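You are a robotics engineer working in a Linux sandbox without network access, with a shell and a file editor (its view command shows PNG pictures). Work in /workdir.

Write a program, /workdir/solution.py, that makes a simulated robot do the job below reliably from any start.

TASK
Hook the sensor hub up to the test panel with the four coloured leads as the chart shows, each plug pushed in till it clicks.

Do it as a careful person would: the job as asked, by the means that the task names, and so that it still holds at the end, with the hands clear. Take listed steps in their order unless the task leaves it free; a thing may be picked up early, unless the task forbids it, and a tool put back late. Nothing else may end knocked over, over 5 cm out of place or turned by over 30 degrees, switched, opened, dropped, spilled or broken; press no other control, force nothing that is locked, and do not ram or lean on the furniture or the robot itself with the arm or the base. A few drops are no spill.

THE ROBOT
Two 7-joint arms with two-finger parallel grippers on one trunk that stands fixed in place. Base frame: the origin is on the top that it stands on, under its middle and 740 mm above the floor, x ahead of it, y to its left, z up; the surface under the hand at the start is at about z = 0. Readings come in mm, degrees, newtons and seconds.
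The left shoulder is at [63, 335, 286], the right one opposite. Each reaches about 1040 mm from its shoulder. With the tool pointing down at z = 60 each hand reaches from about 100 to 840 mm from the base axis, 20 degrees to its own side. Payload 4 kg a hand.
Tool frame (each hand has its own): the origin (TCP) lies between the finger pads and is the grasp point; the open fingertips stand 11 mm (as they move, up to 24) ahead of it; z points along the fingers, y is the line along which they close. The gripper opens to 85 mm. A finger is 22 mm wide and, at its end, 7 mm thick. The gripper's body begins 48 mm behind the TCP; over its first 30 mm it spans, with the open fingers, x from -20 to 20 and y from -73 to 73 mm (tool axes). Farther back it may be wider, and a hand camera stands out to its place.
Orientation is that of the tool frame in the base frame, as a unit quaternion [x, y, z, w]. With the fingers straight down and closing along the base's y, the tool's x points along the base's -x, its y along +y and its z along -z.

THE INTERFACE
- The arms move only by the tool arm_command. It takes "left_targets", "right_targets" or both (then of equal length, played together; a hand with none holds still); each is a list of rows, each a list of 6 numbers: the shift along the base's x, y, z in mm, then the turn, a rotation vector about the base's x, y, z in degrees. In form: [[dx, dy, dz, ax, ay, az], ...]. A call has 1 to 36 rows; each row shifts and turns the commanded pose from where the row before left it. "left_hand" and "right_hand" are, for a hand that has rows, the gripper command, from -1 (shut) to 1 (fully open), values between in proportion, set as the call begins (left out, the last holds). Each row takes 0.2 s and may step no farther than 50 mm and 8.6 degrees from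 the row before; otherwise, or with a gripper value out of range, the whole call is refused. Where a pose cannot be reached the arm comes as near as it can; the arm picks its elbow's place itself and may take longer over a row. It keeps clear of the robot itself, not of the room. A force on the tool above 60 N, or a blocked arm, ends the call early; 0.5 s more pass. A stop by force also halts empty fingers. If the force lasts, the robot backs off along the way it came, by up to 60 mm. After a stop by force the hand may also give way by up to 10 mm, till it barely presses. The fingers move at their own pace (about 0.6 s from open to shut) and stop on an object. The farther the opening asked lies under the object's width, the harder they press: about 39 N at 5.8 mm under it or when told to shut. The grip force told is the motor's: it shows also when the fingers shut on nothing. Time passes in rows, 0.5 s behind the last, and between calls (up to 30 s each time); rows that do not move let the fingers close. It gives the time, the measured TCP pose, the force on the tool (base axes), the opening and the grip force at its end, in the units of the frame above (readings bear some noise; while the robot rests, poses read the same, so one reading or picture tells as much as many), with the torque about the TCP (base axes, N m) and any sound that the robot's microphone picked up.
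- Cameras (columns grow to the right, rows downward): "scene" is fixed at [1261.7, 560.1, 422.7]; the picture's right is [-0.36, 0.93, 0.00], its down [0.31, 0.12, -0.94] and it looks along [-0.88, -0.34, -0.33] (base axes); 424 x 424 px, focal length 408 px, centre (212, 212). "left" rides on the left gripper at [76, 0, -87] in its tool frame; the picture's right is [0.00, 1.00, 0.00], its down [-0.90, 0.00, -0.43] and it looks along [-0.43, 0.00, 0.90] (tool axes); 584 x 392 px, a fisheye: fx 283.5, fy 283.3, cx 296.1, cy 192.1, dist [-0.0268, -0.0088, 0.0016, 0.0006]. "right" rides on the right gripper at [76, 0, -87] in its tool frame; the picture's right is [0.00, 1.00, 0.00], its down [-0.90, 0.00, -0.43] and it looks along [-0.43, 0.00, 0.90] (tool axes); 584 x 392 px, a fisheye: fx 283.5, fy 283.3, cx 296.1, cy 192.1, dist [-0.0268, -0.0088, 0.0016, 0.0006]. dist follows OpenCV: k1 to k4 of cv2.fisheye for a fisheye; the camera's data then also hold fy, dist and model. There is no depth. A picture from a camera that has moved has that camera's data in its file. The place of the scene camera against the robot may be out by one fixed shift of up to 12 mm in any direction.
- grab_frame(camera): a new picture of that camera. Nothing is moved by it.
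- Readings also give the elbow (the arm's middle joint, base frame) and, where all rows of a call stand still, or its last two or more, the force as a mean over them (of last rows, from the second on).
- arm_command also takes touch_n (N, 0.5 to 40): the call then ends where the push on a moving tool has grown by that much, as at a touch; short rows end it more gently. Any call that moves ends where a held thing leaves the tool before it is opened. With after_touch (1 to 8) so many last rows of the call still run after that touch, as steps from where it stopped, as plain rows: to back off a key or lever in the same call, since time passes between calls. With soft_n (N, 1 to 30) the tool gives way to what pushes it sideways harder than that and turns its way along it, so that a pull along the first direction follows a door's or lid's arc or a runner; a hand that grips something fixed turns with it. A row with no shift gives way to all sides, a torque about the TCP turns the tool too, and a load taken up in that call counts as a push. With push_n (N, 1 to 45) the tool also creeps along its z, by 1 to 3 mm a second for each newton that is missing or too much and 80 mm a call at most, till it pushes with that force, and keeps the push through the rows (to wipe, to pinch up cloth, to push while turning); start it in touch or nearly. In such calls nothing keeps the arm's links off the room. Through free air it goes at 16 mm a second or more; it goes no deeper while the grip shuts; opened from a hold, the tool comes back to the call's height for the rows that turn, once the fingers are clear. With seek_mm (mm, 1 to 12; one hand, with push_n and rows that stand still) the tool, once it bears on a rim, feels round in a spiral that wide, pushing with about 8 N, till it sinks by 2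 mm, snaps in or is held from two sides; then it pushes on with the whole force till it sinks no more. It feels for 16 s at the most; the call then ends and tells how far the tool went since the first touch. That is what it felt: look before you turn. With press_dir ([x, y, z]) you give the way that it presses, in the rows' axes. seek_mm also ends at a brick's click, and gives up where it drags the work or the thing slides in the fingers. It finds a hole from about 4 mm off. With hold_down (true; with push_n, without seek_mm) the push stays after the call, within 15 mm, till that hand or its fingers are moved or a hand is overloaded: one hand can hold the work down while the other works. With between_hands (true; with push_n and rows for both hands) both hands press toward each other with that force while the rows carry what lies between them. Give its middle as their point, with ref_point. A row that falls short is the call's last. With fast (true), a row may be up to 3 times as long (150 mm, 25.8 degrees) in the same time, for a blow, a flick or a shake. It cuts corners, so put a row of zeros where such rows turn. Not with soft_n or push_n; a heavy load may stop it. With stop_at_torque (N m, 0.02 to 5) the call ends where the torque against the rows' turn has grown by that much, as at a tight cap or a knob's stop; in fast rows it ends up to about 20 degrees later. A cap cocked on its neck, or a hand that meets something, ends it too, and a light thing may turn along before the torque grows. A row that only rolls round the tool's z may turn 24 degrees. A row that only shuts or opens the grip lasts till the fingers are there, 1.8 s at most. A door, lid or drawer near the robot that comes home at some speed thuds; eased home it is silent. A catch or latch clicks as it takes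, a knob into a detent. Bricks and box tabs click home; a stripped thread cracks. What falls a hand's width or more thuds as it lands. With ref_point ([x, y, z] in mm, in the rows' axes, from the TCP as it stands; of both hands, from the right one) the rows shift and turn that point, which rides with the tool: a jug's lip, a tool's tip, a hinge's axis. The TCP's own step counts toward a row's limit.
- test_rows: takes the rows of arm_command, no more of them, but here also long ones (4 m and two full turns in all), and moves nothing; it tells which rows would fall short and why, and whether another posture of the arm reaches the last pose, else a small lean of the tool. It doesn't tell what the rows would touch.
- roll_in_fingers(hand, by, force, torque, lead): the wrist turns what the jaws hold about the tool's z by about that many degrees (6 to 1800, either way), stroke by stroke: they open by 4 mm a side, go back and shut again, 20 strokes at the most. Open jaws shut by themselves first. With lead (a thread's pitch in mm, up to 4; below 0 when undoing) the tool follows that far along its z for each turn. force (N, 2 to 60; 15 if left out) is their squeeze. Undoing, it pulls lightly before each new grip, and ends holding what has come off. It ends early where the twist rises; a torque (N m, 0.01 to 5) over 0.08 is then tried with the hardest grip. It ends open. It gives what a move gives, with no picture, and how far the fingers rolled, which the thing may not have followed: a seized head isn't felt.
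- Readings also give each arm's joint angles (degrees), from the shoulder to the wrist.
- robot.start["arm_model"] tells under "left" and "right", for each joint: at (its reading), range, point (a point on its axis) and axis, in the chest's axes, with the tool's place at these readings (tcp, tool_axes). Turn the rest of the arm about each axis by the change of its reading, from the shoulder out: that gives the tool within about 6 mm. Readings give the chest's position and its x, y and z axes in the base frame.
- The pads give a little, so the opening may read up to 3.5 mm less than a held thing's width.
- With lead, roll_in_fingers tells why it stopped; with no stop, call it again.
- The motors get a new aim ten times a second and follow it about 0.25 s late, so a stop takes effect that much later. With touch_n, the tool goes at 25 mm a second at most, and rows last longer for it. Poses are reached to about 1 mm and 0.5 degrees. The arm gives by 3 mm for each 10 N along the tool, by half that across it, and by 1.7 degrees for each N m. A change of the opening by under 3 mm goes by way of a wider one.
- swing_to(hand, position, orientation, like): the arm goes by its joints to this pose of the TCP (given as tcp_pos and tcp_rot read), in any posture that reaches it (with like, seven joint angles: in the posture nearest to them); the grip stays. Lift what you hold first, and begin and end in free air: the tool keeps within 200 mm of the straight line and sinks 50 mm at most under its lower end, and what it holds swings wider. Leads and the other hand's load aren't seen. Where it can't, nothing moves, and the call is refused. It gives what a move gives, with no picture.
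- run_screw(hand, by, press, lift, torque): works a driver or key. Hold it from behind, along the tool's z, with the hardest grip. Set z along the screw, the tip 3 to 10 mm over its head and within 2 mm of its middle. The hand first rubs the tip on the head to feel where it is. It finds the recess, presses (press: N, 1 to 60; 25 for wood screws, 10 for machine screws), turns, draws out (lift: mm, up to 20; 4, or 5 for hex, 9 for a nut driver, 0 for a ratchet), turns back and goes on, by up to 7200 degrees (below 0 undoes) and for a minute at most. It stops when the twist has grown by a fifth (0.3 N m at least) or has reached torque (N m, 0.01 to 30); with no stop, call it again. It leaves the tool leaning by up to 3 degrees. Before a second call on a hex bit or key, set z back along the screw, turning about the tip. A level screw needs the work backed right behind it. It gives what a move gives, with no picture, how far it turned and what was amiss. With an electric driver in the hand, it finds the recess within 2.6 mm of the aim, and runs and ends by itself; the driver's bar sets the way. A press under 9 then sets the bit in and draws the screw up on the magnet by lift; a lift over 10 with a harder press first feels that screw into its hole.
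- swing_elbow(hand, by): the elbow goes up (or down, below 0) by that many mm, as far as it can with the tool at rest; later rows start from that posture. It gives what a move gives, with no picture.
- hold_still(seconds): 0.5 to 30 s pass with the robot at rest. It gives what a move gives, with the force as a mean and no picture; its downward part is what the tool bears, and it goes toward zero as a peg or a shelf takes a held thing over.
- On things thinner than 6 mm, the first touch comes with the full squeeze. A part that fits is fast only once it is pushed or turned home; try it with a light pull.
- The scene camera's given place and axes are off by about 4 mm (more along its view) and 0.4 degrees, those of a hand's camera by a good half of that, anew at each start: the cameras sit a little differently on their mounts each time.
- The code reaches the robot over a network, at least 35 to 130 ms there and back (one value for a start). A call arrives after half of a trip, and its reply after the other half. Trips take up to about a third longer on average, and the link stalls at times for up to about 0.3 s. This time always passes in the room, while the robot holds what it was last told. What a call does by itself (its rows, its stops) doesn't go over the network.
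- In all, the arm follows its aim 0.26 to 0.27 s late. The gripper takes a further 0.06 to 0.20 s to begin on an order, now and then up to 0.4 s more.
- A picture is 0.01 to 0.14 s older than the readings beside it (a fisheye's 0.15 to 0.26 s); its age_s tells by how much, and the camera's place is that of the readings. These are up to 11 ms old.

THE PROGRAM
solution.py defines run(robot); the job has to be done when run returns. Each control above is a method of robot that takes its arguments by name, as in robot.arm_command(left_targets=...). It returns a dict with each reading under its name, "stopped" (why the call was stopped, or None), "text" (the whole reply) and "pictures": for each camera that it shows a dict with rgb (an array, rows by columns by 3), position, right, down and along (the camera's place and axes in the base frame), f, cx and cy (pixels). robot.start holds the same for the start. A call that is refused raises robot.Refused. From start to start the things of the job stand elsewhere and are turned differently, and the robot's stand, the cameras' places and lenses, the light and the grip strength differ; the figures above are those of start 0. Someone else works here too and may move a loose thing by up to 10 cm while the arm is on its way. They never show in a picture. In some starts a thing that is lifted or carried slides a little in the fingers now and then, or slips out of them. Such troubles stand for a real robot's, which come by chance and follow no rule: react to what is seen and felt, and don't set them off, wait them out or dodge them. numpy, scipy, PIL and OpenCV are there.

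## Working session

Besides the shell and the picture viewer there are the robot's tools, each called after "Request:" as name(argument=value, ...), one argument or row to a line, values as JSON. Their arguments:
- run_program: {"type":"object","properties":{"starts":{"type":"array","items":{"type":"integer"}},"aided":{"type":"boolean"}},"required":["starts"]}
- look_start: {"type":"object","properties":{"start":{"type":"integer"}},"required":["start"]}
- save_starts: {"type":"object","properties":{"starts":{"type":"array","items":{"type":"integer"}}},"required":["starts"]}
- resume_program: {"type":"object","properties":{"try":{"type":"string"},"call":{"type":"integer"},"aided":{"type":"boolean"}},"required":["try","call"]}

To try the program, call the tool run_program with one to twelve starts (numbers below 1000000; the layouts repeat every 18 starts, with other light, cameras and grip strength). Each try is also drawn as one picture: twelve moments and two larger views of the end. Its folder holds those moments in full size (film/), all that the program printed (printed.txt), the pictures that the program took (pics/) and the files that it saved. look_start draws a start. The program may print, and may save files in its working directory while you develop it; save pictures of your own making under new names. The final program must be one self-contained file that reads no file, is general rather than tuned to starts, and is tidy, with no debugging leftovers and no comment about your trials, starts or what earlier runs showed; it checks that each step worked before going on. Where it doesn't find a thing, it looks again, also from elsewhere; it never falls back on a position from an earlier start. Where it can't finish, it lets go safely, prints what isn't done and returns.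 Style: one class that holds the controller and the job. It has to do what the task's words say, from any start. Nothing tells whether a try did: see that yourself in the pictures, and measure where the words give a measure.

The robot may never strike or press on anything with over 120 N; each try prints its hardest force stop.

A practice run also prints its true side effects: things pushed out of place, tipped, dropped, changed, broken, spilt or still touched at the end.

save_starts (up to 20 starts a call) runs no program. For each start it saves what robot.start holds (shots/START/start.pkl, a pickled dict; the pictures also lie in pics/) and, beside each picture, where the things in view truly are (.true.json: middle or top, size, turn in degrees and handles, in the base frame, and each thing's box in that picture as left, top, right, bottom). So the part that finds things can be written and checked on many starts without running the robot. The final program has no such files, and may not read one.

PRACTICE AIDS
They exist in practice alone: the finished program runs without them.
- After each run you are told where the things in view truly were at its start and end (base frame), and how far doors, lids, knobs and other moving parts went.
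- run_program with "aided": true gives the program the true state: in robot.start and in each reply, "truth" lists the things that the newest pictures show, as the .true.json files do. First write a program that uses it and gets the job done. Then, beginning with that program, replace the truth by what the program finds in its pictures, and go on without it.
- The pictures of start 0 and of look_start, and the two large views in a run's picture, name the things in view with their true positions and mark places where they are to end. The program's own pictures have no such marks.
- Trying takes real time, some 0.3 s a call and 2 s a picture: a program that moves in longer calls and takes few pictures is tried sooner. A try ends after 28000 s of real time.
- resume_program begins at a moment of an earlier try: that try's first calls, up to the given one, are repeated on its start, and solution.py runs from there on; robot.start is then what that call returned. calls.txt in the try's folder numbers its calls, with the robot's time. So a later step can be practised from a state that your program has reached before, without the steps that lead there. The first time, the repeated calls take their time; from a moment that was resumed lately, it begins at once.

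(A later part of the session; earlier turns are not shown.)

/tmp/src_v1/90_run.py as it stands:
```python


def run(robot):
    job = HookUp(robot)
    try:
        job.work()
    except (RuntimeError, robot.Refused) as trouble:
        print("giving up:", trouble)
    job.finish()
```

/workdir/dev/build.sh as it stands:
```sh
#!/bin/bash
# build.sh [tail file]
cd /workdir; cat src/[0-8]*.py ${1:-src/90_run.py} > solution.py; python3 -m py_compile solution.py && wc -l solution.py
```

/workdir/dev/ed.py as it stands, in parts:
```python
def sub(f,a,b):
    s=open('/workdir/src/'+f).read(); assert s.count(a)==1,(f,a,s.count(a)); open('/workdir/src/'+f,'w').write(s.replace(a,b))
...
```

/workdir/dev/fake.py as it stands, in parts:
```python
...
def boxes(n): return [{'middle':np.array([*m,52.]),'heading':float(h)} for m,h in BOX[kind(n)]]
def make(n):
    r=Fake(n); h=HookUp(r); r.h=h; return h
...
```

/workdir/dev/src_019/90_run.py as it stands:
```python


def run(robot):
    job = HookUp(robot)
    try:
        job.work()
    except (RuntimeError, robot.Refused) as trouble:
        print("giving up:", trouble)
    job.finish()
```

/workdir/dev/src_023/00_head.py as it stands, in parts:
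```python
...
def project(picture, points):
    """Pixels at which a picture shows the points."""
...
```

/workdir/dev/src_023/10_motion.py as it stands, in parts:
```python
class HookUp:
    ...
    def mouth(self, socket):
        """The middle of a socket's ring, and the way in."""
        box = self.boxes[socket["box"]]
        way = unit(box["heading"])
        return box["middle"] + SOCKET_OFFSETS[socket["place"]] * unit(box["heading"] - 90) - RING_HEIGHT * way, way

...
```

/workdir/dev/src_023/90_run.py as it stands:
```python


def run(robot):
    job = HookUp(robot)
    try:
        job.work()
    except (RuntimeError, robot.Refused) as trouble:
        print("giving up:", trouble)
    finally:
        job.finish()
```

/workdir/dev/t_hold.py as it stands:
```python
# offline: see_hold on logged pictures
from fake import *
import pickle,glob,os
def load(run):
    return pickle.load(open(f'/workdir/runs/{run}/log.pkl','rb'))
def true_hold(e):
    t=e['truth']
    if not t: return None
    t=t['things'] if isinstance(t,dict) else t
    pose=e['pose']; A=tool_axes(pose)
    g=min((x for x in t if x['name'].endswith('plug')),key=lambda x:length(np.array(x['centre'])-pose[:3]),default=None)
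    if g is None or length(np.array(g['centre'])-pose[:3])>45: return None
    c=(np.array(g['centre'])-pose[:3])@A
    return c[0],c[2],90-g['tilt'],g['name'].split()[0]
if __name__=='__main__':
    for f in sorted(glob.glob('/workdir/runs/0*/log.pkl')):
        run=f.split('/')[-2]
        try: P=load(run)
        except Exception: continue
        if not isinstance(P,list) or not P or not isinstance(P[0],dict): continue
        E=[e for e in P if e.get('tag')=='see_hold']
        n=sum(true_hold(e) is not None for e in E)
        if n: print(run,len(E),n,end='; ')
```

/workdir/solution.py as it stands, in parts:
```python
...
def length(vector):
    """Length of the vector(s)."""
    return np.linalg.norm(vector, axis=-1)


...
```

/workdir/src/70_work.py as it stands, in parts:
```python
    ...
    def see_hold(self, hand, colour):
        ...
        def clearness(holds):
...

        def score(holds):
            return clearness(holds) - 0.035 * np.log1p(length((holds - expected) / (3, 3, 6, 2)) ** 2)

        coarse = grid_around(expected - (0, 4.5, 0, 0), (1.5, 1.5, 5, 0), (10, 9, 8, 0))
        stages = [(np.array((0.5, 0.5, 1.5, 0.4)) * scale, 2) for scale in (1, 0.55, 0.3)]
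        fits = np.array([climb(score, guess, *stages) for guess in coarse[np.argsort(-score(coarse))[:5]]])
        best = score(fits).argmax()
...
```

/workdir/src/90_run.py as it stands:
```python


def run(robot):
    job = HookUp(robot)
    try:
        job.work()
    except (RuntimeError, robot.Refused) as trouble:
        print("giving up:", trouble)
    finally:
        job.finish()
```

```bash
cd /workdir/dev; python3 - <<'E'
from ed import *
sub('70_work.py','''        def score(holds):
            return clearness(holds) - 0.035 * np.log1p(length((holds - expected) / (3, 3, 6, 2)) ** 2)
''','''        def score(holds):
            # A plug that lay with its tail raised by another lead sits higher in the fingers, and nose down.
            off, raised = (holds - expected) / (3, 3, 6, 2), np.array([0.38, -0.5, -0.78 if reverse else 0.78, 0])
            off -= 0.85 * np.maximum(off @ raised, 0)[:, None] * raised
            return clearness(holds) - 0.035 * np.log1p(length(off) ** 2)
''')
E
cp ../solution.py /tmp/before.py; python3 t_h5.py 017 018 020 > /tmp/h_before.txt; ./build.sh; python3 t_h5.py 025 026; echo OLD; grep -v ^ok /tmp/h_before.txt; echo NEW;  python3 t_h5.py 017 018 020 | grep -v ^ok
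```

```text
1361 solution.py
105 median [ 0.25  0.17 -0.99  0.25  0.07] p90 [0.99 0.85 1.83 1.06 0.99]
ok  start90033 0 exp [-9. 17.  0.] true [-4. 12. 19.] est [-5. 11. 18.] 0.66 at true 0.65
BAD start22 14 exp [ 11.  22. 180.] true [ 12.  17. 183.] est [ 10.  20. 180.] 0.75 at true 0.76
BAD start22 15 exp [ 10.  20. 180.] true [  8.  14. 192.] est [  6.  16. 190.] 0.70 at true 0.70
ok  start26 22 exp [-15.  19. -15.] true [-14.  18. -24.] est [-15.  19. -23.] 0.63 at true 0.63
ok  start41019 22 exp [-10.  17.   0.] true [-7. 13. 12.] est [-7. 14. 11.] 0.61 at true 0.60
ok  start41019 23 exp [-11.  16.  -2.] true [-8. 13. 10.] est [-7. 13. 10.] 0.61 at true 0.60
ok  start41019 24 exp [-10.  14.  -7.] true [-8. 12.  6.] est [-7. 12.  6.] 0.61 at true 0.61
ok  start41019 32 exp [-10.  16.  -0.] true [-6. 11. 18.] est [-6. 11. 18.] 0.60 at true 0.59
ok  start41019 33 exp [-10.  15.   6.] true [-6. 11. 17.] est [-7. 12. 15.] 0.61 at true 0.61
ok  start72016 17 exp [-3. 20. 15.] true [ 1. 13. 40.] est [ 1. 13. 36.] 0.35 at true 0.33
ok  start72016 63 exp [-8. 28. 15.] true [-5. 23. 27.] est [-6. 25. 25.] 0.60 at true 0.59
OLD
223 median [ 0.18  0.3  -1.35  0.18 -0.15] p90 [1.17 1.25 2.69 1.15 1.23]
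BAD start29 39 exp [-9. 17.  0.] true [-7. 14.  9.] est [-10.  16.  -3.] 0.62 at true 0.62
BAD start900013 26 exp [-10.  17.  -0.] true [-7. 13. 11.] est [-9. 16.  8.] 0.60 at true 0.60
BAD start0 28 exp [-10.  22.  15.] true [-16.  24.  15.] est [-14.  21.  15.] 0.60 at true 0.61
BAD start0 54 exp [-9. 17. -0.] true [-4. 12. 20.] est [-8. 15. 11.] 0.60 at true 0.62
BAD start15 105 exp [-11.  22.  -0.] true [-8. 19. 11.] est [-11.  21.  -1.] 0.63 at true 0.62
BAD start15 106 exp [-11.  21.  -1.] true [-5. 18.  7.] est [-7. 19. -7.] 0.64 at true 0.64
BAD start8 14 exp [-15.  19. -15.] true [ -9.  20. -15.] est [ -6.  17. -16.] 0.66 at true 0.60
BAD start8 15 exp [ -6.  17. -16.] true [ -9.  21. -15.] est [ -7.  18. -17.] 0.66 at true 0.66
BAD start8 29 exp [  10.   16. -180.] true [  16.   16. -181.] est [  14.   17. -183.] 0.74 at true 0.74
NEW
223 median [ 0.22  0.27 -1.31  0.22 -0.17] p90 [1.07 1.21 2.54 1.08 1.16]
BAD start0 28 exp [-10.  22.  15.] true [-16.  24.  15.] est [-14.  21.  15.] 0.60 at true 0.61
BAD start0 54 exp [-9. 17. -0.] true [-4. 12. 20.] est [-7. 14. 13.] 0.61 at true 0.62
BAD start15 105 exp [-11.  22.  -0.] true [-8. 19. 11.] est [-11.  21.  -1.] 0.63 at true 0.62
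BAD start8 14 exp [-15.  19. -15.] true [ -9.  20. -15.] est [ -5.  17. -15.] 0.66 at true 0.60
BAD start8 15 exp [ -6.  17. -16.] true [ -9.  21. -15.] est [ -7.  18. -17.] 0.66 at true 0.66
BAD start8 29 exp [  10.   16. -180.] true [  16.   16. -181.] est [  14.   17. -183.] 0.74 at true 0.74
```

```bash
cd /workdir; diff dev/tail.py dev/tail_f.py | cut -c1-200; dev/build.sh dev/tail_f.py
```

```text
67a68,98
>     # fault injection, practice only
>     count = {"n": 0, "armed": None}
>     def lose(hand):
>         note("INJECT drop", job.pose(hand))
>         robot.arm_command(**{hand + "_targets": [[0.0] * 6] * 5, hand + "_hand": -0.4})
>         robot.arm_command(**{hand + "_targets": [[0, 0, 10.0, 0, 0, 0]] * 2})
>         job.now = robot.arm_command(**{hand + "_targets": [[0.0] * 6] * 5, hand + "_hand": -1})
>         job.robot.calls += 3
>     plug_in, carry, pinch, ease_off = job.plug_in, job.carry, job.pinch, job.ease_off
>     def plug_in2(step):
>         count["n"] += 1; count["armed"] = {2: "mid", 3: "fore", 5: "end", 6: "aft", 8: "socket"}.get(count["n"])
>         r = plug_in(step); count["armed"] = None; return r
>     def pinch2(g):
>         if count["armed"] in ("fore", "aft"):
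>             d = (6 if count["armed"] == "fore" else -6) * unit(g["thing"]["heading"]); note("INJECT slide", d)
>             g["thing"] = dict(g["thing"], point=g["thing"]["point"] + d); g["pose"] = g["pose"] + np.r_[d, 0, 0, 0]
>         return pinch(g)
>     def carry2(hand, goal):
>         if count["armed"] in ("mid", "end"):
>             carry(hand, goal if count["armed"] == "end" else at_level((goal + job.pose(hand)) / 2, CARRY)); count["armed"] = None
>             lose(hand); return False
>         return carry(hand, goal)
>     def ease2(hand):
>         ease_off(hand)
>         if count["armed"] == "socket":
>             count["armed"] = None; note("INJECT in socket")
>             job.now = robot.arm_command(**{hand + "_targets": [[0.0] * 6] * 5, hand + "_hand": -0.4})
>             robot.arm_command(**{hand + "_targets": [[0, 0, 8.0, 0, 0, 0]] * 3})
>             job.now = robot.arm_command(**{hand + "_targets": [[0.0] * 6] * 5, hand + "_hand": -1})
>             job.robot.calls += 3
>     job.plug_in, job.carry, job.pinch, job.ease_off = plug_in2, carry2, pinch2, ease2
1458 solution.py
```

Request:
run_program(
  starts=[41019,22,34,13,1,21],
  aided=true,
)

```text
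start 41019: the program ran to its end; ended at 1006 s after 486 calls; force stops 0; side effects: none; picture: runs/027_start41019/film.png
truly, at the start (base frame, mm): green lead middle [318.0, -465.0, 3.0]; green plug middle [116.0, -282.0, 8.0], turned 41.0 degrees; green plug middle [519.0, -651.0, 8.0], turned 33.0 degrees; yellow lead middle [217.0, -347.0, 4.0]; yellow plug middle [32.0, -139.0, 8.0], turned 35.0 degrees; yellow plug middle [391.0, -561.0, 8.0], turned -131.0 degrees; purple lead middle [322.0, -363.0, 3.0]; purple plug middle [134.0, -164.0, 8.0], turned 115.0 degrees; purple plug middle [510.0, -563.0, 8.0], turned 68.0 degrees; orange lead middle [454.0, -352.0, 3.0]; orange plug middle [241.0, -170.0, 8.0], turned 54.0 degrees; orange plug middle [668.0, -532.0, 8.0], turned 60.0 degrees; hook-up chart middle [600.0, -96.0, 133.0], turned -51.0 degrees
truly, at the end (base frame, mm): green lead middle [323.0, -330.0, 24.0]; green plug middle [319.0, -172.0, 51.0], turned 134.0 degrees; green plug middle [528.0, -382.0, 51.0], turned 134.0 degrees; yellow lead middle [302.0, -318.0, 28.0]; yellow plug middle [255.0, -108.0, 52.0], turned -43.0 degrees; yellow plug middle [496.0, -350.0, 51.0], turned -47.0 degrees; purple lead middle [336.0, -347.0, 24.0]; purple plug middle [352.0, -205.0, 52.0], turned -7.0 degrees; purple plug middle [464.0, -317.0, 52.0], turned -47.0 degrees; orange lead middle [334.0, -315.0, 22.0]; orange plug middle [287.0, -140.0, 51.0], turned 118.0 degrees; orange plug middle [431.0, -285.0, 51.0], turned -131.0 degrees
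from the left, the hub takes yellow orange green purple and the panel orange purple yellow green
orange clicked into the hub
green clicked into the panel
purple clicked into the hub
yellow clicked into the hub
purple clicked into the panel
green clicked into the hub
orange clicked into the panel
yellow clicked into the panel
done: all four leads are plugged in at both ends

start 22: the program ran to its end; ended at 1416 s after 629 calls; force stops 0; side effects: none; picture: runs/027_start22/film.png
truly, at the start (base frame, mm): green lead middle [344.0, -482.0, 3.0]; green plug middle [138.0, -301.0, 8.0], turned 52.0 degrees; green plug middle [548.0, -665.0, 8.0], turned 53.0 degrees; yellow lead middle [224.0, -297.0, 3.0]; yellow plug middle [4.0, -123.0, 8.0], turned 56.0 degrees; yellow plug middle [444.0, -471.0, 8.0], turned 62.0 degrees; purple lead middle [282.0, -221.0, 4.0]; purple plug middle [77.0, -39.0, 8.0], turned -148.0 degrees; purple plug middle [494.0, -392.0, 8.0], turned -34.0 degrees; orange lead middle [387.0, -300.0, 3.0]; orange plug middle [216.0, -79.0, 8.0], turned 56.0 degrees; orange plug middle [559.0, -521.0, 8.0], turned 158.0 degrees; hook-up chart middle [596.0, -111.0, 133.0], turned -37.0 degrees
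truly, at the end (base frame, mm): green lead middle [336.0, -370.0, 24.0]; green plug middle [320.0, -173.0, 52.0], turned -44.0 degrees; green plug middle [529.0, -382.0, 51.0], turned -47.0 degrees; yellow lead middle [293.0, -304.0, 26.0]; yellow plug middle [254.0, -108.0, 51.0], turned 135.0 degrees; yellow plug middle [496.0, -349.0, 52.0], turned 164.0 degrees; purple lead middle [308.0, -307.0, 24.0]; purple plug middle [352.0, -205.0, 53.0], turned -47.0 degrees; purple plug middle [464.0, -317.0, 51.0], turned -46.0 degrees; orange lead middle [349.0, -301.0, 25.0]; orange plug middle [287.0, -140.0, 52.0], turned 137.0 degrees; orange plug middle [431.0, -284.0, 52.0], turned 135.0 degrees
from the left, the hub takes yellow orange green purple and the panel orange purple yellow green
purple clicked into the panel
yellow clicked into the panel
green clicked into the hub
orange clicked into the panel
green clicked into the panel
orange clicked into the hub
yellow clicked into the hub
purple clicked into the hub
done: all four leads are plugged in at both ends

start 34: the program ran to its end; ended at 1225 s after 563 calls; force stops 0; side effects: none; picture: runs/027_start34/film.png
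truly, at the start (base frame, mm): green lead middle [288.0, -463.0, 3.0]; green plug middle [103.0, -261.0, 8.0], turned 46.0 degrees; green plug middle [471.0, -667.0, 8.0], turned 46.0 degrees; yellow lead middle [401.0, -362.0, 3.0]; yellow plug middle [181.0, -190.0, 8.0], turned 53.0 degrees; yellow plug middle [625.0, -530.0, 8.0], turned 52.0 degrees; purple lead middle [242.0, -274.0, 3.0]; purple plug middle [44.0, -85.0, 8.0], turned 98.0 degrees; purple plug middle [438.0, -465.0, 8.0], turned 63.0 degrees; orange lead middle [426.0, -357.0, 4.0]; orange plug middle [263.0, -131.0, 8.0], turned 37.0 degrees; orange plug middle [591.0, -578.0, 8.0], turned -127.0 degrees; hook-up chart middle [484.0, -27.0, 133.0], turned -41.0 degrees
truly, at the end (base frame, mm): green lead middle [340.0, -373.0, 23.0]; green plug middle [320.0, -173.0, 51.0], turned -42.0 degrees; green plug middle [529.0, -382.0, 52.0], turned -46.0 degrees; yellow lead middle [295.0, -315.0, 21.0]; yellow plug middle [254.0, -108.0, 51.0], turned -21.0 degrees; yellow plug middle [496.0, -350.0, 51.0], turned -55.0 degrees; purple lead middle [320.0, -326.0, 34.0]; purple plug middle [352.0, -205.0, 53.0], turned -45.0 degrees; purple plug middle [464.0, -317.0, 51.0], turned 160.0 degrees; orange lead middle [329.0, -312.0, 27.0]; orange plug middle [287.0, -141.0, 52.0], turned 138.0 degrees; orange plug middle [432.0, -284.0, 52.0], turned -43.0 degrees
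from the left, the hub takes yellow orange green purple and the panel orange purple yellow green
orange clicked into the hub
yellow clicked into the hub
purple clicked into the panel
yellow clicked into the panel
green clicked into the hub
purple clicked into the hub
orange clicked into the panel
green clicked into the panel
done: all four leads are plugged in at both ends

start 13: the program ran to its end; ended at 1783 s after 847 calls; force stops 0; side effects: none; picture: runs/027_start13/film.png
truly, at the start (base frame, mm): green lead middle [337.0, 410.0, 3.0]; green plug middle [497.0, 632.0, 8.0], turned -22.0 degrees; green plug middle [172.0, 191.0, 8.0], turned 3.0 degrees; yellow lead middle [157.0, 324.0, 3.0]; yellow plug middle [316.0, 555.0, 8.0], turned -30.0 degrees; yellow plug middle [0.0, 92.0, 8.0], turned -24.0 degrees; purple lead middle [263.0, 267.0, 3.0]; purple plug middle [441.0, 475.0, 8.0], turned 34.0 degrees; purple plug middle [84.0, 60.0, 8.0], turned -15.0 degrees; orange lead middle [391.0, 301.0, 3.0]; orange plug middle [577.0, 510.0, 8.0], turned -37.0 degrees; orange plug middle [205.0, 92.0, 8.0], turned -31.0 degrees; hook-up chart middle [604.0, 94.0, 133.0], turned -141.0 degrees
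truly, at the end (base frame, mm): green lead middle [268.0, 301.0, 24.0]; green plug middle [463.0, 318.0, 51.0], turned -132.0 degrees; green plug middle [254.0, 108.0, 51.0], turned 109.0 degrees; yellow lead middle [318.0, 346.0, 22.0]; yellow plug middle [526.0, 383.0, 52.0], turned 23.0 degrees; yellow plug middle [287.0, 141.0, 51.0], turned -142.0 degrees; purple lead middle [268.0, 307.0, 25.0]; purple plug middle [431.0, 285.0, 52.0], turned -174.0 degrees; purple plug middle [319.0, 173.0, 52.0], turned -162.0 degrees; orange lead middle [352.0, 369.0, 35.0]; orange plug middle [352.0, 205.0, 51.0], turned -103.0 degrees; orange plug middle [496.0, 350.0, 51.0], turned 165.0 degrees
from the left, the hub takes yellow orange green purple and the panel orange purple yellow green
purple clicked into the hub
yellow clicked into the hub
orange clicked into the panel
green clicked into the panel
yellow clicked into the panel
green clicked into the hub
purple clicked into the panel
orange clicked into the panel
orange clicked into the hub
done: all four leads are plugged in at both ends

start 1: the program ran to its end; ended at 828 s after 421 calls; force stops 0; side effects: none; picture: runs/027_start1/film.png
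truly, at the start (base frame, mm): green lead middle [395.0, 47.0, 4.0]; green plug middle [178.0, -101.0, 8.0], turned 147.0 degrees; green plug middle [647.0, 50.0, 8.0], turned 57.0 degrees; yellow lead middle [503.0, 97.0, 3.0]; yellow plug middle [294.0, -90.0, 8.0], turned 137.0 degrees; yellow plug middle [711.0, 284.0, 8.0], turned 147.0 degrees; purple lead middle [506.0, 216.0, 5.0]; purple plug middle [355.0, 1.0, 8.0], turned 160.0 degrees; purple plug middle [726.0, 373.0, 8.0], turned -58.0 degrees; orange lead middle [365.0, 183.0, 3.0]; orange plug middle [172.0, -20.0, 8.0], turned 143.0 degrees; orange plug middle [556.0, 388.0, 8.0], turned 154.0 degrees; hook-up chart middle [317.0, 483.0, 133.0], turned 39.0 degrees
truly, at the end (base frame, mm): green lead middle [505.0, 188.0, 20.0]; green plug middle [315.0, 177.0, 51.0], turned 49.0 degrees; green plug middle [523.0, 387.0, 52.0], turned -126.0 degrees; yellow lead middle [455.0, 146.0, 24.0]; yellow plug middle [250.0, 113.0, 52.0], turned 50.0 degrees; yellow plug middle [491.0, 354.0, 51.0], turned -29.0 degrees; purple lead middle [489.0, 220.0, 28.0]; purple plug middle [346.0, 210.0, 52.0], turned 43.0 degrees; purple plug middle [459.0, 322.0, 52.0], turned 45.0 degrees; orange lead middle [398.0, 126.0, 39.0]; orange plug middle [282.0, 145.0, 51.0], turned -134.0 degrees; orange plug middle [426.0, 290.0, 52.0], turned 42.0 degrees; hook-up chart middle [317.0, 483.0, 133.0], turned 39.0 degrees
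from the left, the hub takes yellow orange green purple and the panel orange purple yellow green
purple clicked into the hub
orange clicked into the panel
green clicked into the panel
green clicked into the hub
yellow clicked into the panel
yellow clicked into the hub
purple clicked into the panel
orange clicked into the hub
done: all four leads are plugged in at both ends

start 21: the program ran to its end; ended at 1471 s after 637 calls; force stops 0; side effects: none; picture: runs/027_start21/film.png
truly, at the start (base frame, mm): green lead middle [379.0, -421.0, 3.0]; green plug middle [199.0, -214.0, 8.0], turned 44.0 degrees; green plug middle [556.0, -630.0, 8.0], turned 45.0 degrees; yellow lead middle [285.0, -391.0, 3.0]; yellow plug middle [92.0, -188.0, 8.0], turned 48.0 degrees; yellow plug middle [480.0, -592.0, 8.0], turned 54.0 degrees; purple lead middle [449.0, -321.0, 3.0]; purple plug middle [264.0, -119.0, 8.0], turned 114.0 degrees; purple plug middle [632.0, -525.0, 8.0], turned 67.0 degrees; orange lead middle [375.0, -288.0, 3.0]; orange plug middle [189.0, -80.0, 8.0], turned 46.0 degrees; orange plug middle [563.0, -496.0, 8.0], turned 52.0 degrees; hook-up chart middle [540.0, -81.0, 133.0], turned -45.0 degrees
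truly, at the end (base frame, mm): green lead middle [346.0, -356.0, 22.0]; green plug middle [319.0, -173.0, 52.0], turned -15.0 degrees; green plug middle [529.0, -382.0, 51.0], turned 140.0 degrees; yellow lead middle [284.0, -314.0, 34.0]; yellow plug middle [255.0, -108.0, 52.0], turned -38.0 degrees; yellow plug middle [496.0, -350.0, 51.0], turned -45.0 degrees; purple lead middle [341.0, -341.0, 32.0]; purple plug middle [351.0, -206.0, 51.0], turned -148.0 degrees; purple plug middle [464.0, -317.0, 52.0], turned 136.0 degrees; orange lead middle [332.0, -282.0, 21.0]; orange plug middle [287.0, -140.0, 51.0], turned 136.0 degrees; orange plug middle [431.0, -284.0, 52.0], turned -43.0 degrees
from the left, the hub takes yellow orange green purple and the panel orange purple yellow green
green clicked into the hub
orange clicked into the panel
orange clicked into the hub
purple clicked into the hub
yellow clicked into the hub
green clicked into the panel
yellow clicked into the panel
purple clicked into the panel
done: all four leads are plugged in at both ends
```

```bash
cd /workdir; dev/build.sh; cd dev; python3 dg.py 027_start13 0 99 | cut -c1-200; grep -E "  fit|pop" ../runs/027_start13/log.txt | cut -c1-170 | tail -32
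```

```text
1361 solution.py
== 027_start13 28
0 68#35 p5 pP0(-197,143) l0.5 h6 c0.4 d0 s7:.72[10,16,-181] IN
1 139#66 p9 gP1(194,131) r0.1 h10 c0.1 d-1 *drop*
2 186#93 p12 yP0(-165,287) l0.5 h13 c0.4 *slide* d0 s14:.74[4,15,179] IN
3 273#132 p16 oP1(241,37) r4.2/-15/12 h17 c4.2 d-0 s18:.61[-12,18,-16] IN
4 340#167 p20 oP0(-297,89) l0.5 h21 c0.4 d-0 *drop*
5 395#194 p23 oP0(-175,53) l1.3/15/0 h24 h25 c0.7 *slide* d10 NOPINCH
6 452#221 p27 gP1(200,89) r3.9 h28 c3.5 d-1 s29:.64[-9,20,-1] IN
7 541#261 p31 gP0(-267,202) l0.5 h32 c0.4 d0 s33:.72[10,16,179] *in* MISS
8 624#299 p35 gc0(-136,72) >(-136,172) l4.8 h36 NOHOVER
9 664#315 p38 gP0(-99,7) l3.1/15/-12 h39 NOHOVER
10 700#329 p41 gc0(-90,85) >(-90,145) l3.9 h42 c14.5 d5 d1 pulled
11 753#354 p44 yP1(260,191) r1.5/0/-12 h45 c1.5 d-0 s46:.63[-10,21,-2] IN
12 831#393 p48 oP0(-182,52) l3.9 h49 c3.8 d0 noroute CARRY! noroute CARRY! noroute CARRY! noroute CARRY! d3
13 875#416 p51 gP0(-115,86) l3.9 h52 c3.5 d0 s53:.62[-7,20,6] IN
14 944#451 p55 oP0(-181,54) l4.2 h56 c3.8 d39 NOPINCH
15 986#475 p58 pP1(346,100) r2.2/15/12 h59 c2.2 d-0 s60:.63[-9,25,14] IN
16 1074#515 p62 oP0(-181,54) l3.8 h63 c3.8 d0 noroute CARRY! noroute CARRY! noroute CARRY! noroute CARRY! d2
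17 1117#538 p65 oP0(-181,55) l6.8 h66 NOHOVER
18 1152#554 p68 oc0(-110,129) >(-110,229) l4.4 h69 c0.0 d0 CARRY! d-1 NOPULL
19 1216#580 p71 oc0(-120,135) >(-120,285) l5.8 h72 c2.5 d0 CARRY! d1 NOPULL
20 1276#607 p74 oc0(-107,91) >(-69,184) l4.3 h75 c0.6 d9 NOPINCH NOPULL
21 1329#631 p77 oc0(-4,57) >(66,128) r8.5/-15/0 h78 c1.7 d-1 d2 pulled
22 1392#656 p80 oc0(53,135) >(-156,135) l7.2/32/0 h81 c1.9 d0 CARRY! [pop] d-1 NOPULL INSPo[0.0, 0.0],0.00) INSPo[0.0, 0.0],0.00) INSPo[0.0, 0.0],0.00)
23 1464#697 p87 oc1(45,135) >(88,92) r4.7 h88 c3.0 d0 d-1 pulled
24 1524#725 p90 oc1(6,243) >(-203,243) l3.1/32/0 h91 h92 c1.6 d1 NOPINCH NOPULL
25 1567#751 p94 oc1(72,95) >(282,95) r2.2 h95 c0.3 d0 d2 pulled
26 1624#776 p97 oP1(239,85) r0.6 h98 c0.1 d0 s99:.61[-8,17,-2] IN
27 1710#814 p101 oP0(19,92) l1.8/0/-12 h102 c1.7 d-0 s103:.63[-9,20,-1] IN
1417.6 #669   CMD left [287.9, 345.2, 92.9, 243.3, 31.9, 0.2] None {heard:pop} (-1.10,-0.80,-0.70) 3.90
1430.8 #676   fit yellow [0.0, 0.0] ([1.5, 0.6],0.90)
1430.8 #676   fit green [0.0, 0.0] ([-0.1, 0.9],0.93)
1430.8 #676   fit purple [0.0, 0.0] ([-1.7, 1.3],0.93)
1435.0 #680   fit orange [0.0, 0.0] ([0.0, 0.0],0.00)
1435.0 #680   fit purple [0.0, 0.0] ([-0.5, -0.0],0.94)
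1435.0 #680   fit yellow [0.0, 0.0] ([-0.4, -0.0],0.93)
1435.0 #680   fit green [0.0, 0.0] ([-1.0, 1.3],0.93)
1438.3 #684   fit orange [0.0, 0.0] ([0.0, 0.0],0.00)
1441.8 #688   fit orange [0.0, 0.0] ([0.0, 0.0],0.00)
1771.5 #841   fit yellow [0.0, 0.0] ([1.8, 0.4],0.92)
1771.5 #841   fit orange [0.0, 0.0] ([1.0, -0.2],0.94)
1771.5 #841   fit green [0.0, 0.0] ([-0.0, 0.8],0.93)
1771.5 #841   fit purple [0.0, 0.0] ([-1.5, 1.2],0.92)
1775.9 #845   fit orange [0.0, 0.0] ([0.5, -0.7],0.94)
1775.9 #845   fit purple [0.0, 0.0] ([-0.0, 0.2],0.93)
1775.9 #845   fit yellow [0.0, 0.0] ([-0.4, -0.1],0.93)
1775.9 #845   fit green [0.0, 0.0] ([-1.0, 1.2],0.93)
```

```bash
cd /workdir/dev; python3 - <<'E'
from t_hold import *
P=load('027_start13'); h=make(13); h.boxes=P[-1]['boxes']; s=P[-1]['sockets'][0]; m,w=h.mouth(s); print(h.boxes[0],m)
last=None
for k,e in enumerate(P):
    t=e['truth']
    if not t: continue
    t=t['things'] if isinstance(t,dict) else t
    for x in t:
        if x['name']=='yellow plug' and length(np.array(x['centre'])-m)<25:
            v=(x['centre'],x['tilt'])
            if v!=last: print(k,int(e['time']),v,end='; ')
            last=v
ims=[]
for k in (-2,):
    e=P[k]; p=e['picture']; c=project(p,np.array([h.mouth(q)[0]-15*w for q in e['sockets'][:4]])).mean(0).astype(int)
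    im=p['rgb'][max(c[1]-110,0):c[1]+110,max(c[0]-140,0):c[0]+140,::-1]; ims.append(cv2.resize(im,None,fx=3,fy=3,interpolation=cv2.INTER_CUBIC))
cv2.imwrite('/workdir/v/z.png',ims[0])
E
awk '$1>186 && $1<262' ../runs/027_start13/log.txt | grep -E "CMD|push_in" | cut -c1-70,150-250
```

```text
{'middle': array([490.84303434, 322.7499371 ,  52.        ]), 'heading': np.float64(-45.330716814389184)} [538.14443241 370.91452721  52.        ]
15 259 ([528.0, 382.0, 50.0], 95); 22 382 ([528.0, 382.0, 51.0], 92); 26 437 ([528.0, 383.0, 50.0], 94); 29 490 ([528.0, 383.0, 51.0], 93); 50 860 ([527.0, 382.0, 52.0], 91); 54 929 ([528.0, 383.0, 52.0], 91); 57 971 ([528.0, 383.0, 50.0], 95); 60 1021 ([528.0, 383.0, 50.0], 94); 61 1060 ([528.0, 383.0, 51.0], 94); 64 1102 ([527.0, 383.0, 52.0], 90); 79 1375 ([526.0, 383.0, 52.0], 91);  238.3 #110   CMD left [523.8, 388.0, 64.5, 135.3, -3.7, 2.4] None {th 15.90
 252.0 #119   CMD left [526.1, 384.9, 64.8, 136.1, -4.0, 1.9] stopped he  {heard:snap} (-2.60,-1.80,-0.30) 15.90
 252.0 #119 push_in -> True [9.8, -8.1, 0.3, 1.5, 1.8, 1.9] 
```

View /workdir/v/z.png

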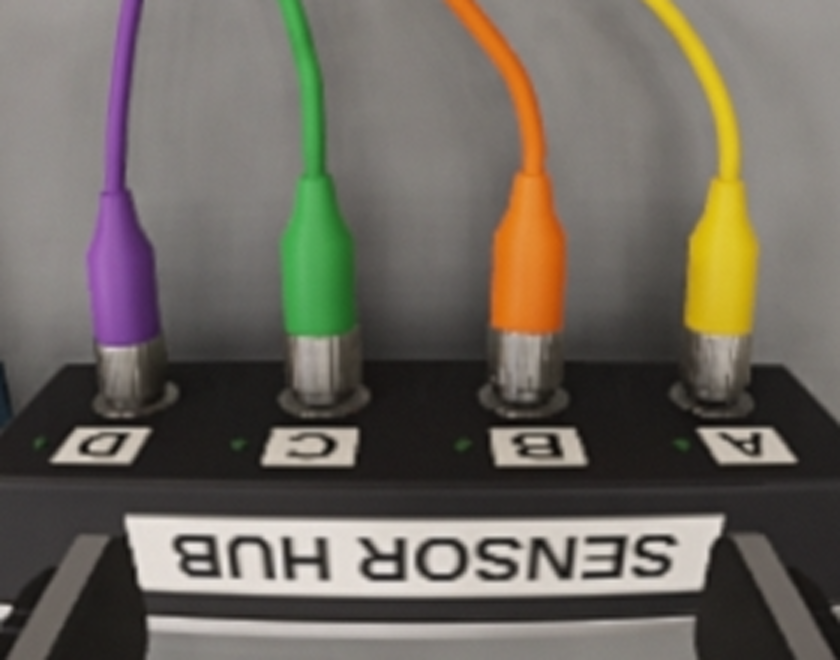

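```bash
cd /workdir; dev/build.sh; awk 'length>120' solution.py; grep -nE "open\(|pickle|truth|import |print\(|#[^-]*$" solution.py | cut -c1-150; python3 -m pyflakes solution.py 2>&1 | head; cp solution.py dev/solution_final_b.py; md5sum solution.py; python3 -c "print([(n,n%18) for n in (180016,180015,180013,180004,180009,180003,180000,180005,180007,180012,180014,180017)])"
```

```text
1361 solution.py
8:import contextlib
9:import itertools
11:import cv2
12:import numpy as np
13:from scipy import ndimage, optimize, sparse
14:from scipy.sparse import csgraph
15:from scipy.spatial import cKDTree
16:from scipy.spatial.transform import Rotation
24:# The boxes: each has a row of four sockets in its face, with a label over each.
31:# A plug, along its axis from where the coloured body meets the collar.
38:# The arm and its hand.
46:HIGH, CLEAR, CARRY, HOVER = 335.0, 130.0, 92.0, 80.0     # heights of the TCP
47:ON_TABLE, OVER_CABLES = 1.0, 6.0                         # heights of the fingertips at a grasp
49:TOUCH, TUG = 3.0, 5.0                                    # forces that end a descent, and the carrying of a lead
50:PUSHES = (14, 18, 22, 28)                                # forces to push a plug in with, one after the other
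51:NOSE_UP = (5.0, 9.0, 2.0)                                # tilts to offer a plug at, as it dips under the push
53:DEAR = 8.0              # what plugging in may cost before the plug is pulled to a better place instead
54:POOR = 10.0             # what a step may cost before it is put off till other leads are out of its way
55:MOST_STEPS = 80         # pulls and attempts to plug in, before giving up
56:TRACE_STEP = 15.0       # distance between the points along a traced cable
218:        self.boxes = []        # middle of the socket row, and the heading in which a plug goes in
219:        self.sockets = []      # box, place in its row, the colour it takes, and whether that is in
220:        self.leads = {}        # per colour: its loose plugs and the points of its cable
221:        self.failures = []     # the steps that came to nothing since the last plug went in
222:        self.sounds = set()    # "snap" of a plug going in, "pop" of one coming out
223:        self.hold = dict.fromkeys(HANDS)    # a held plug's x, z and tilt in the tool frame
751:                    print("from the left, the hub takes", *chart[:4], "and the panel", *chart[4:])
1230:            # A plug that lay with its tail raised by another lead sits higher in the fingers, and nose down.
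1285:                print(f"{socket['colour']} clicked into the {BOX_NAMES[socket['box']]}")
1347:            print("not done: no lead is plugged in")
1349:            print("not done:", ", ".join(missing))
1351:            print("done: all four leads are plugged in at both ends")
1359:        print("giving up:", trouble)
python3.13: No module named pyflakes
dc5bf280bff2843a3454326391e6c49c  solution.py
[(180016, 16), (180015, 15), (180013, 13), (180004, 4), (180009, 9), (180003, 3), (180000, 0), (180005, 5), (180007, 7), (180012, 12), (180014, 14), (180017, 17)]
```

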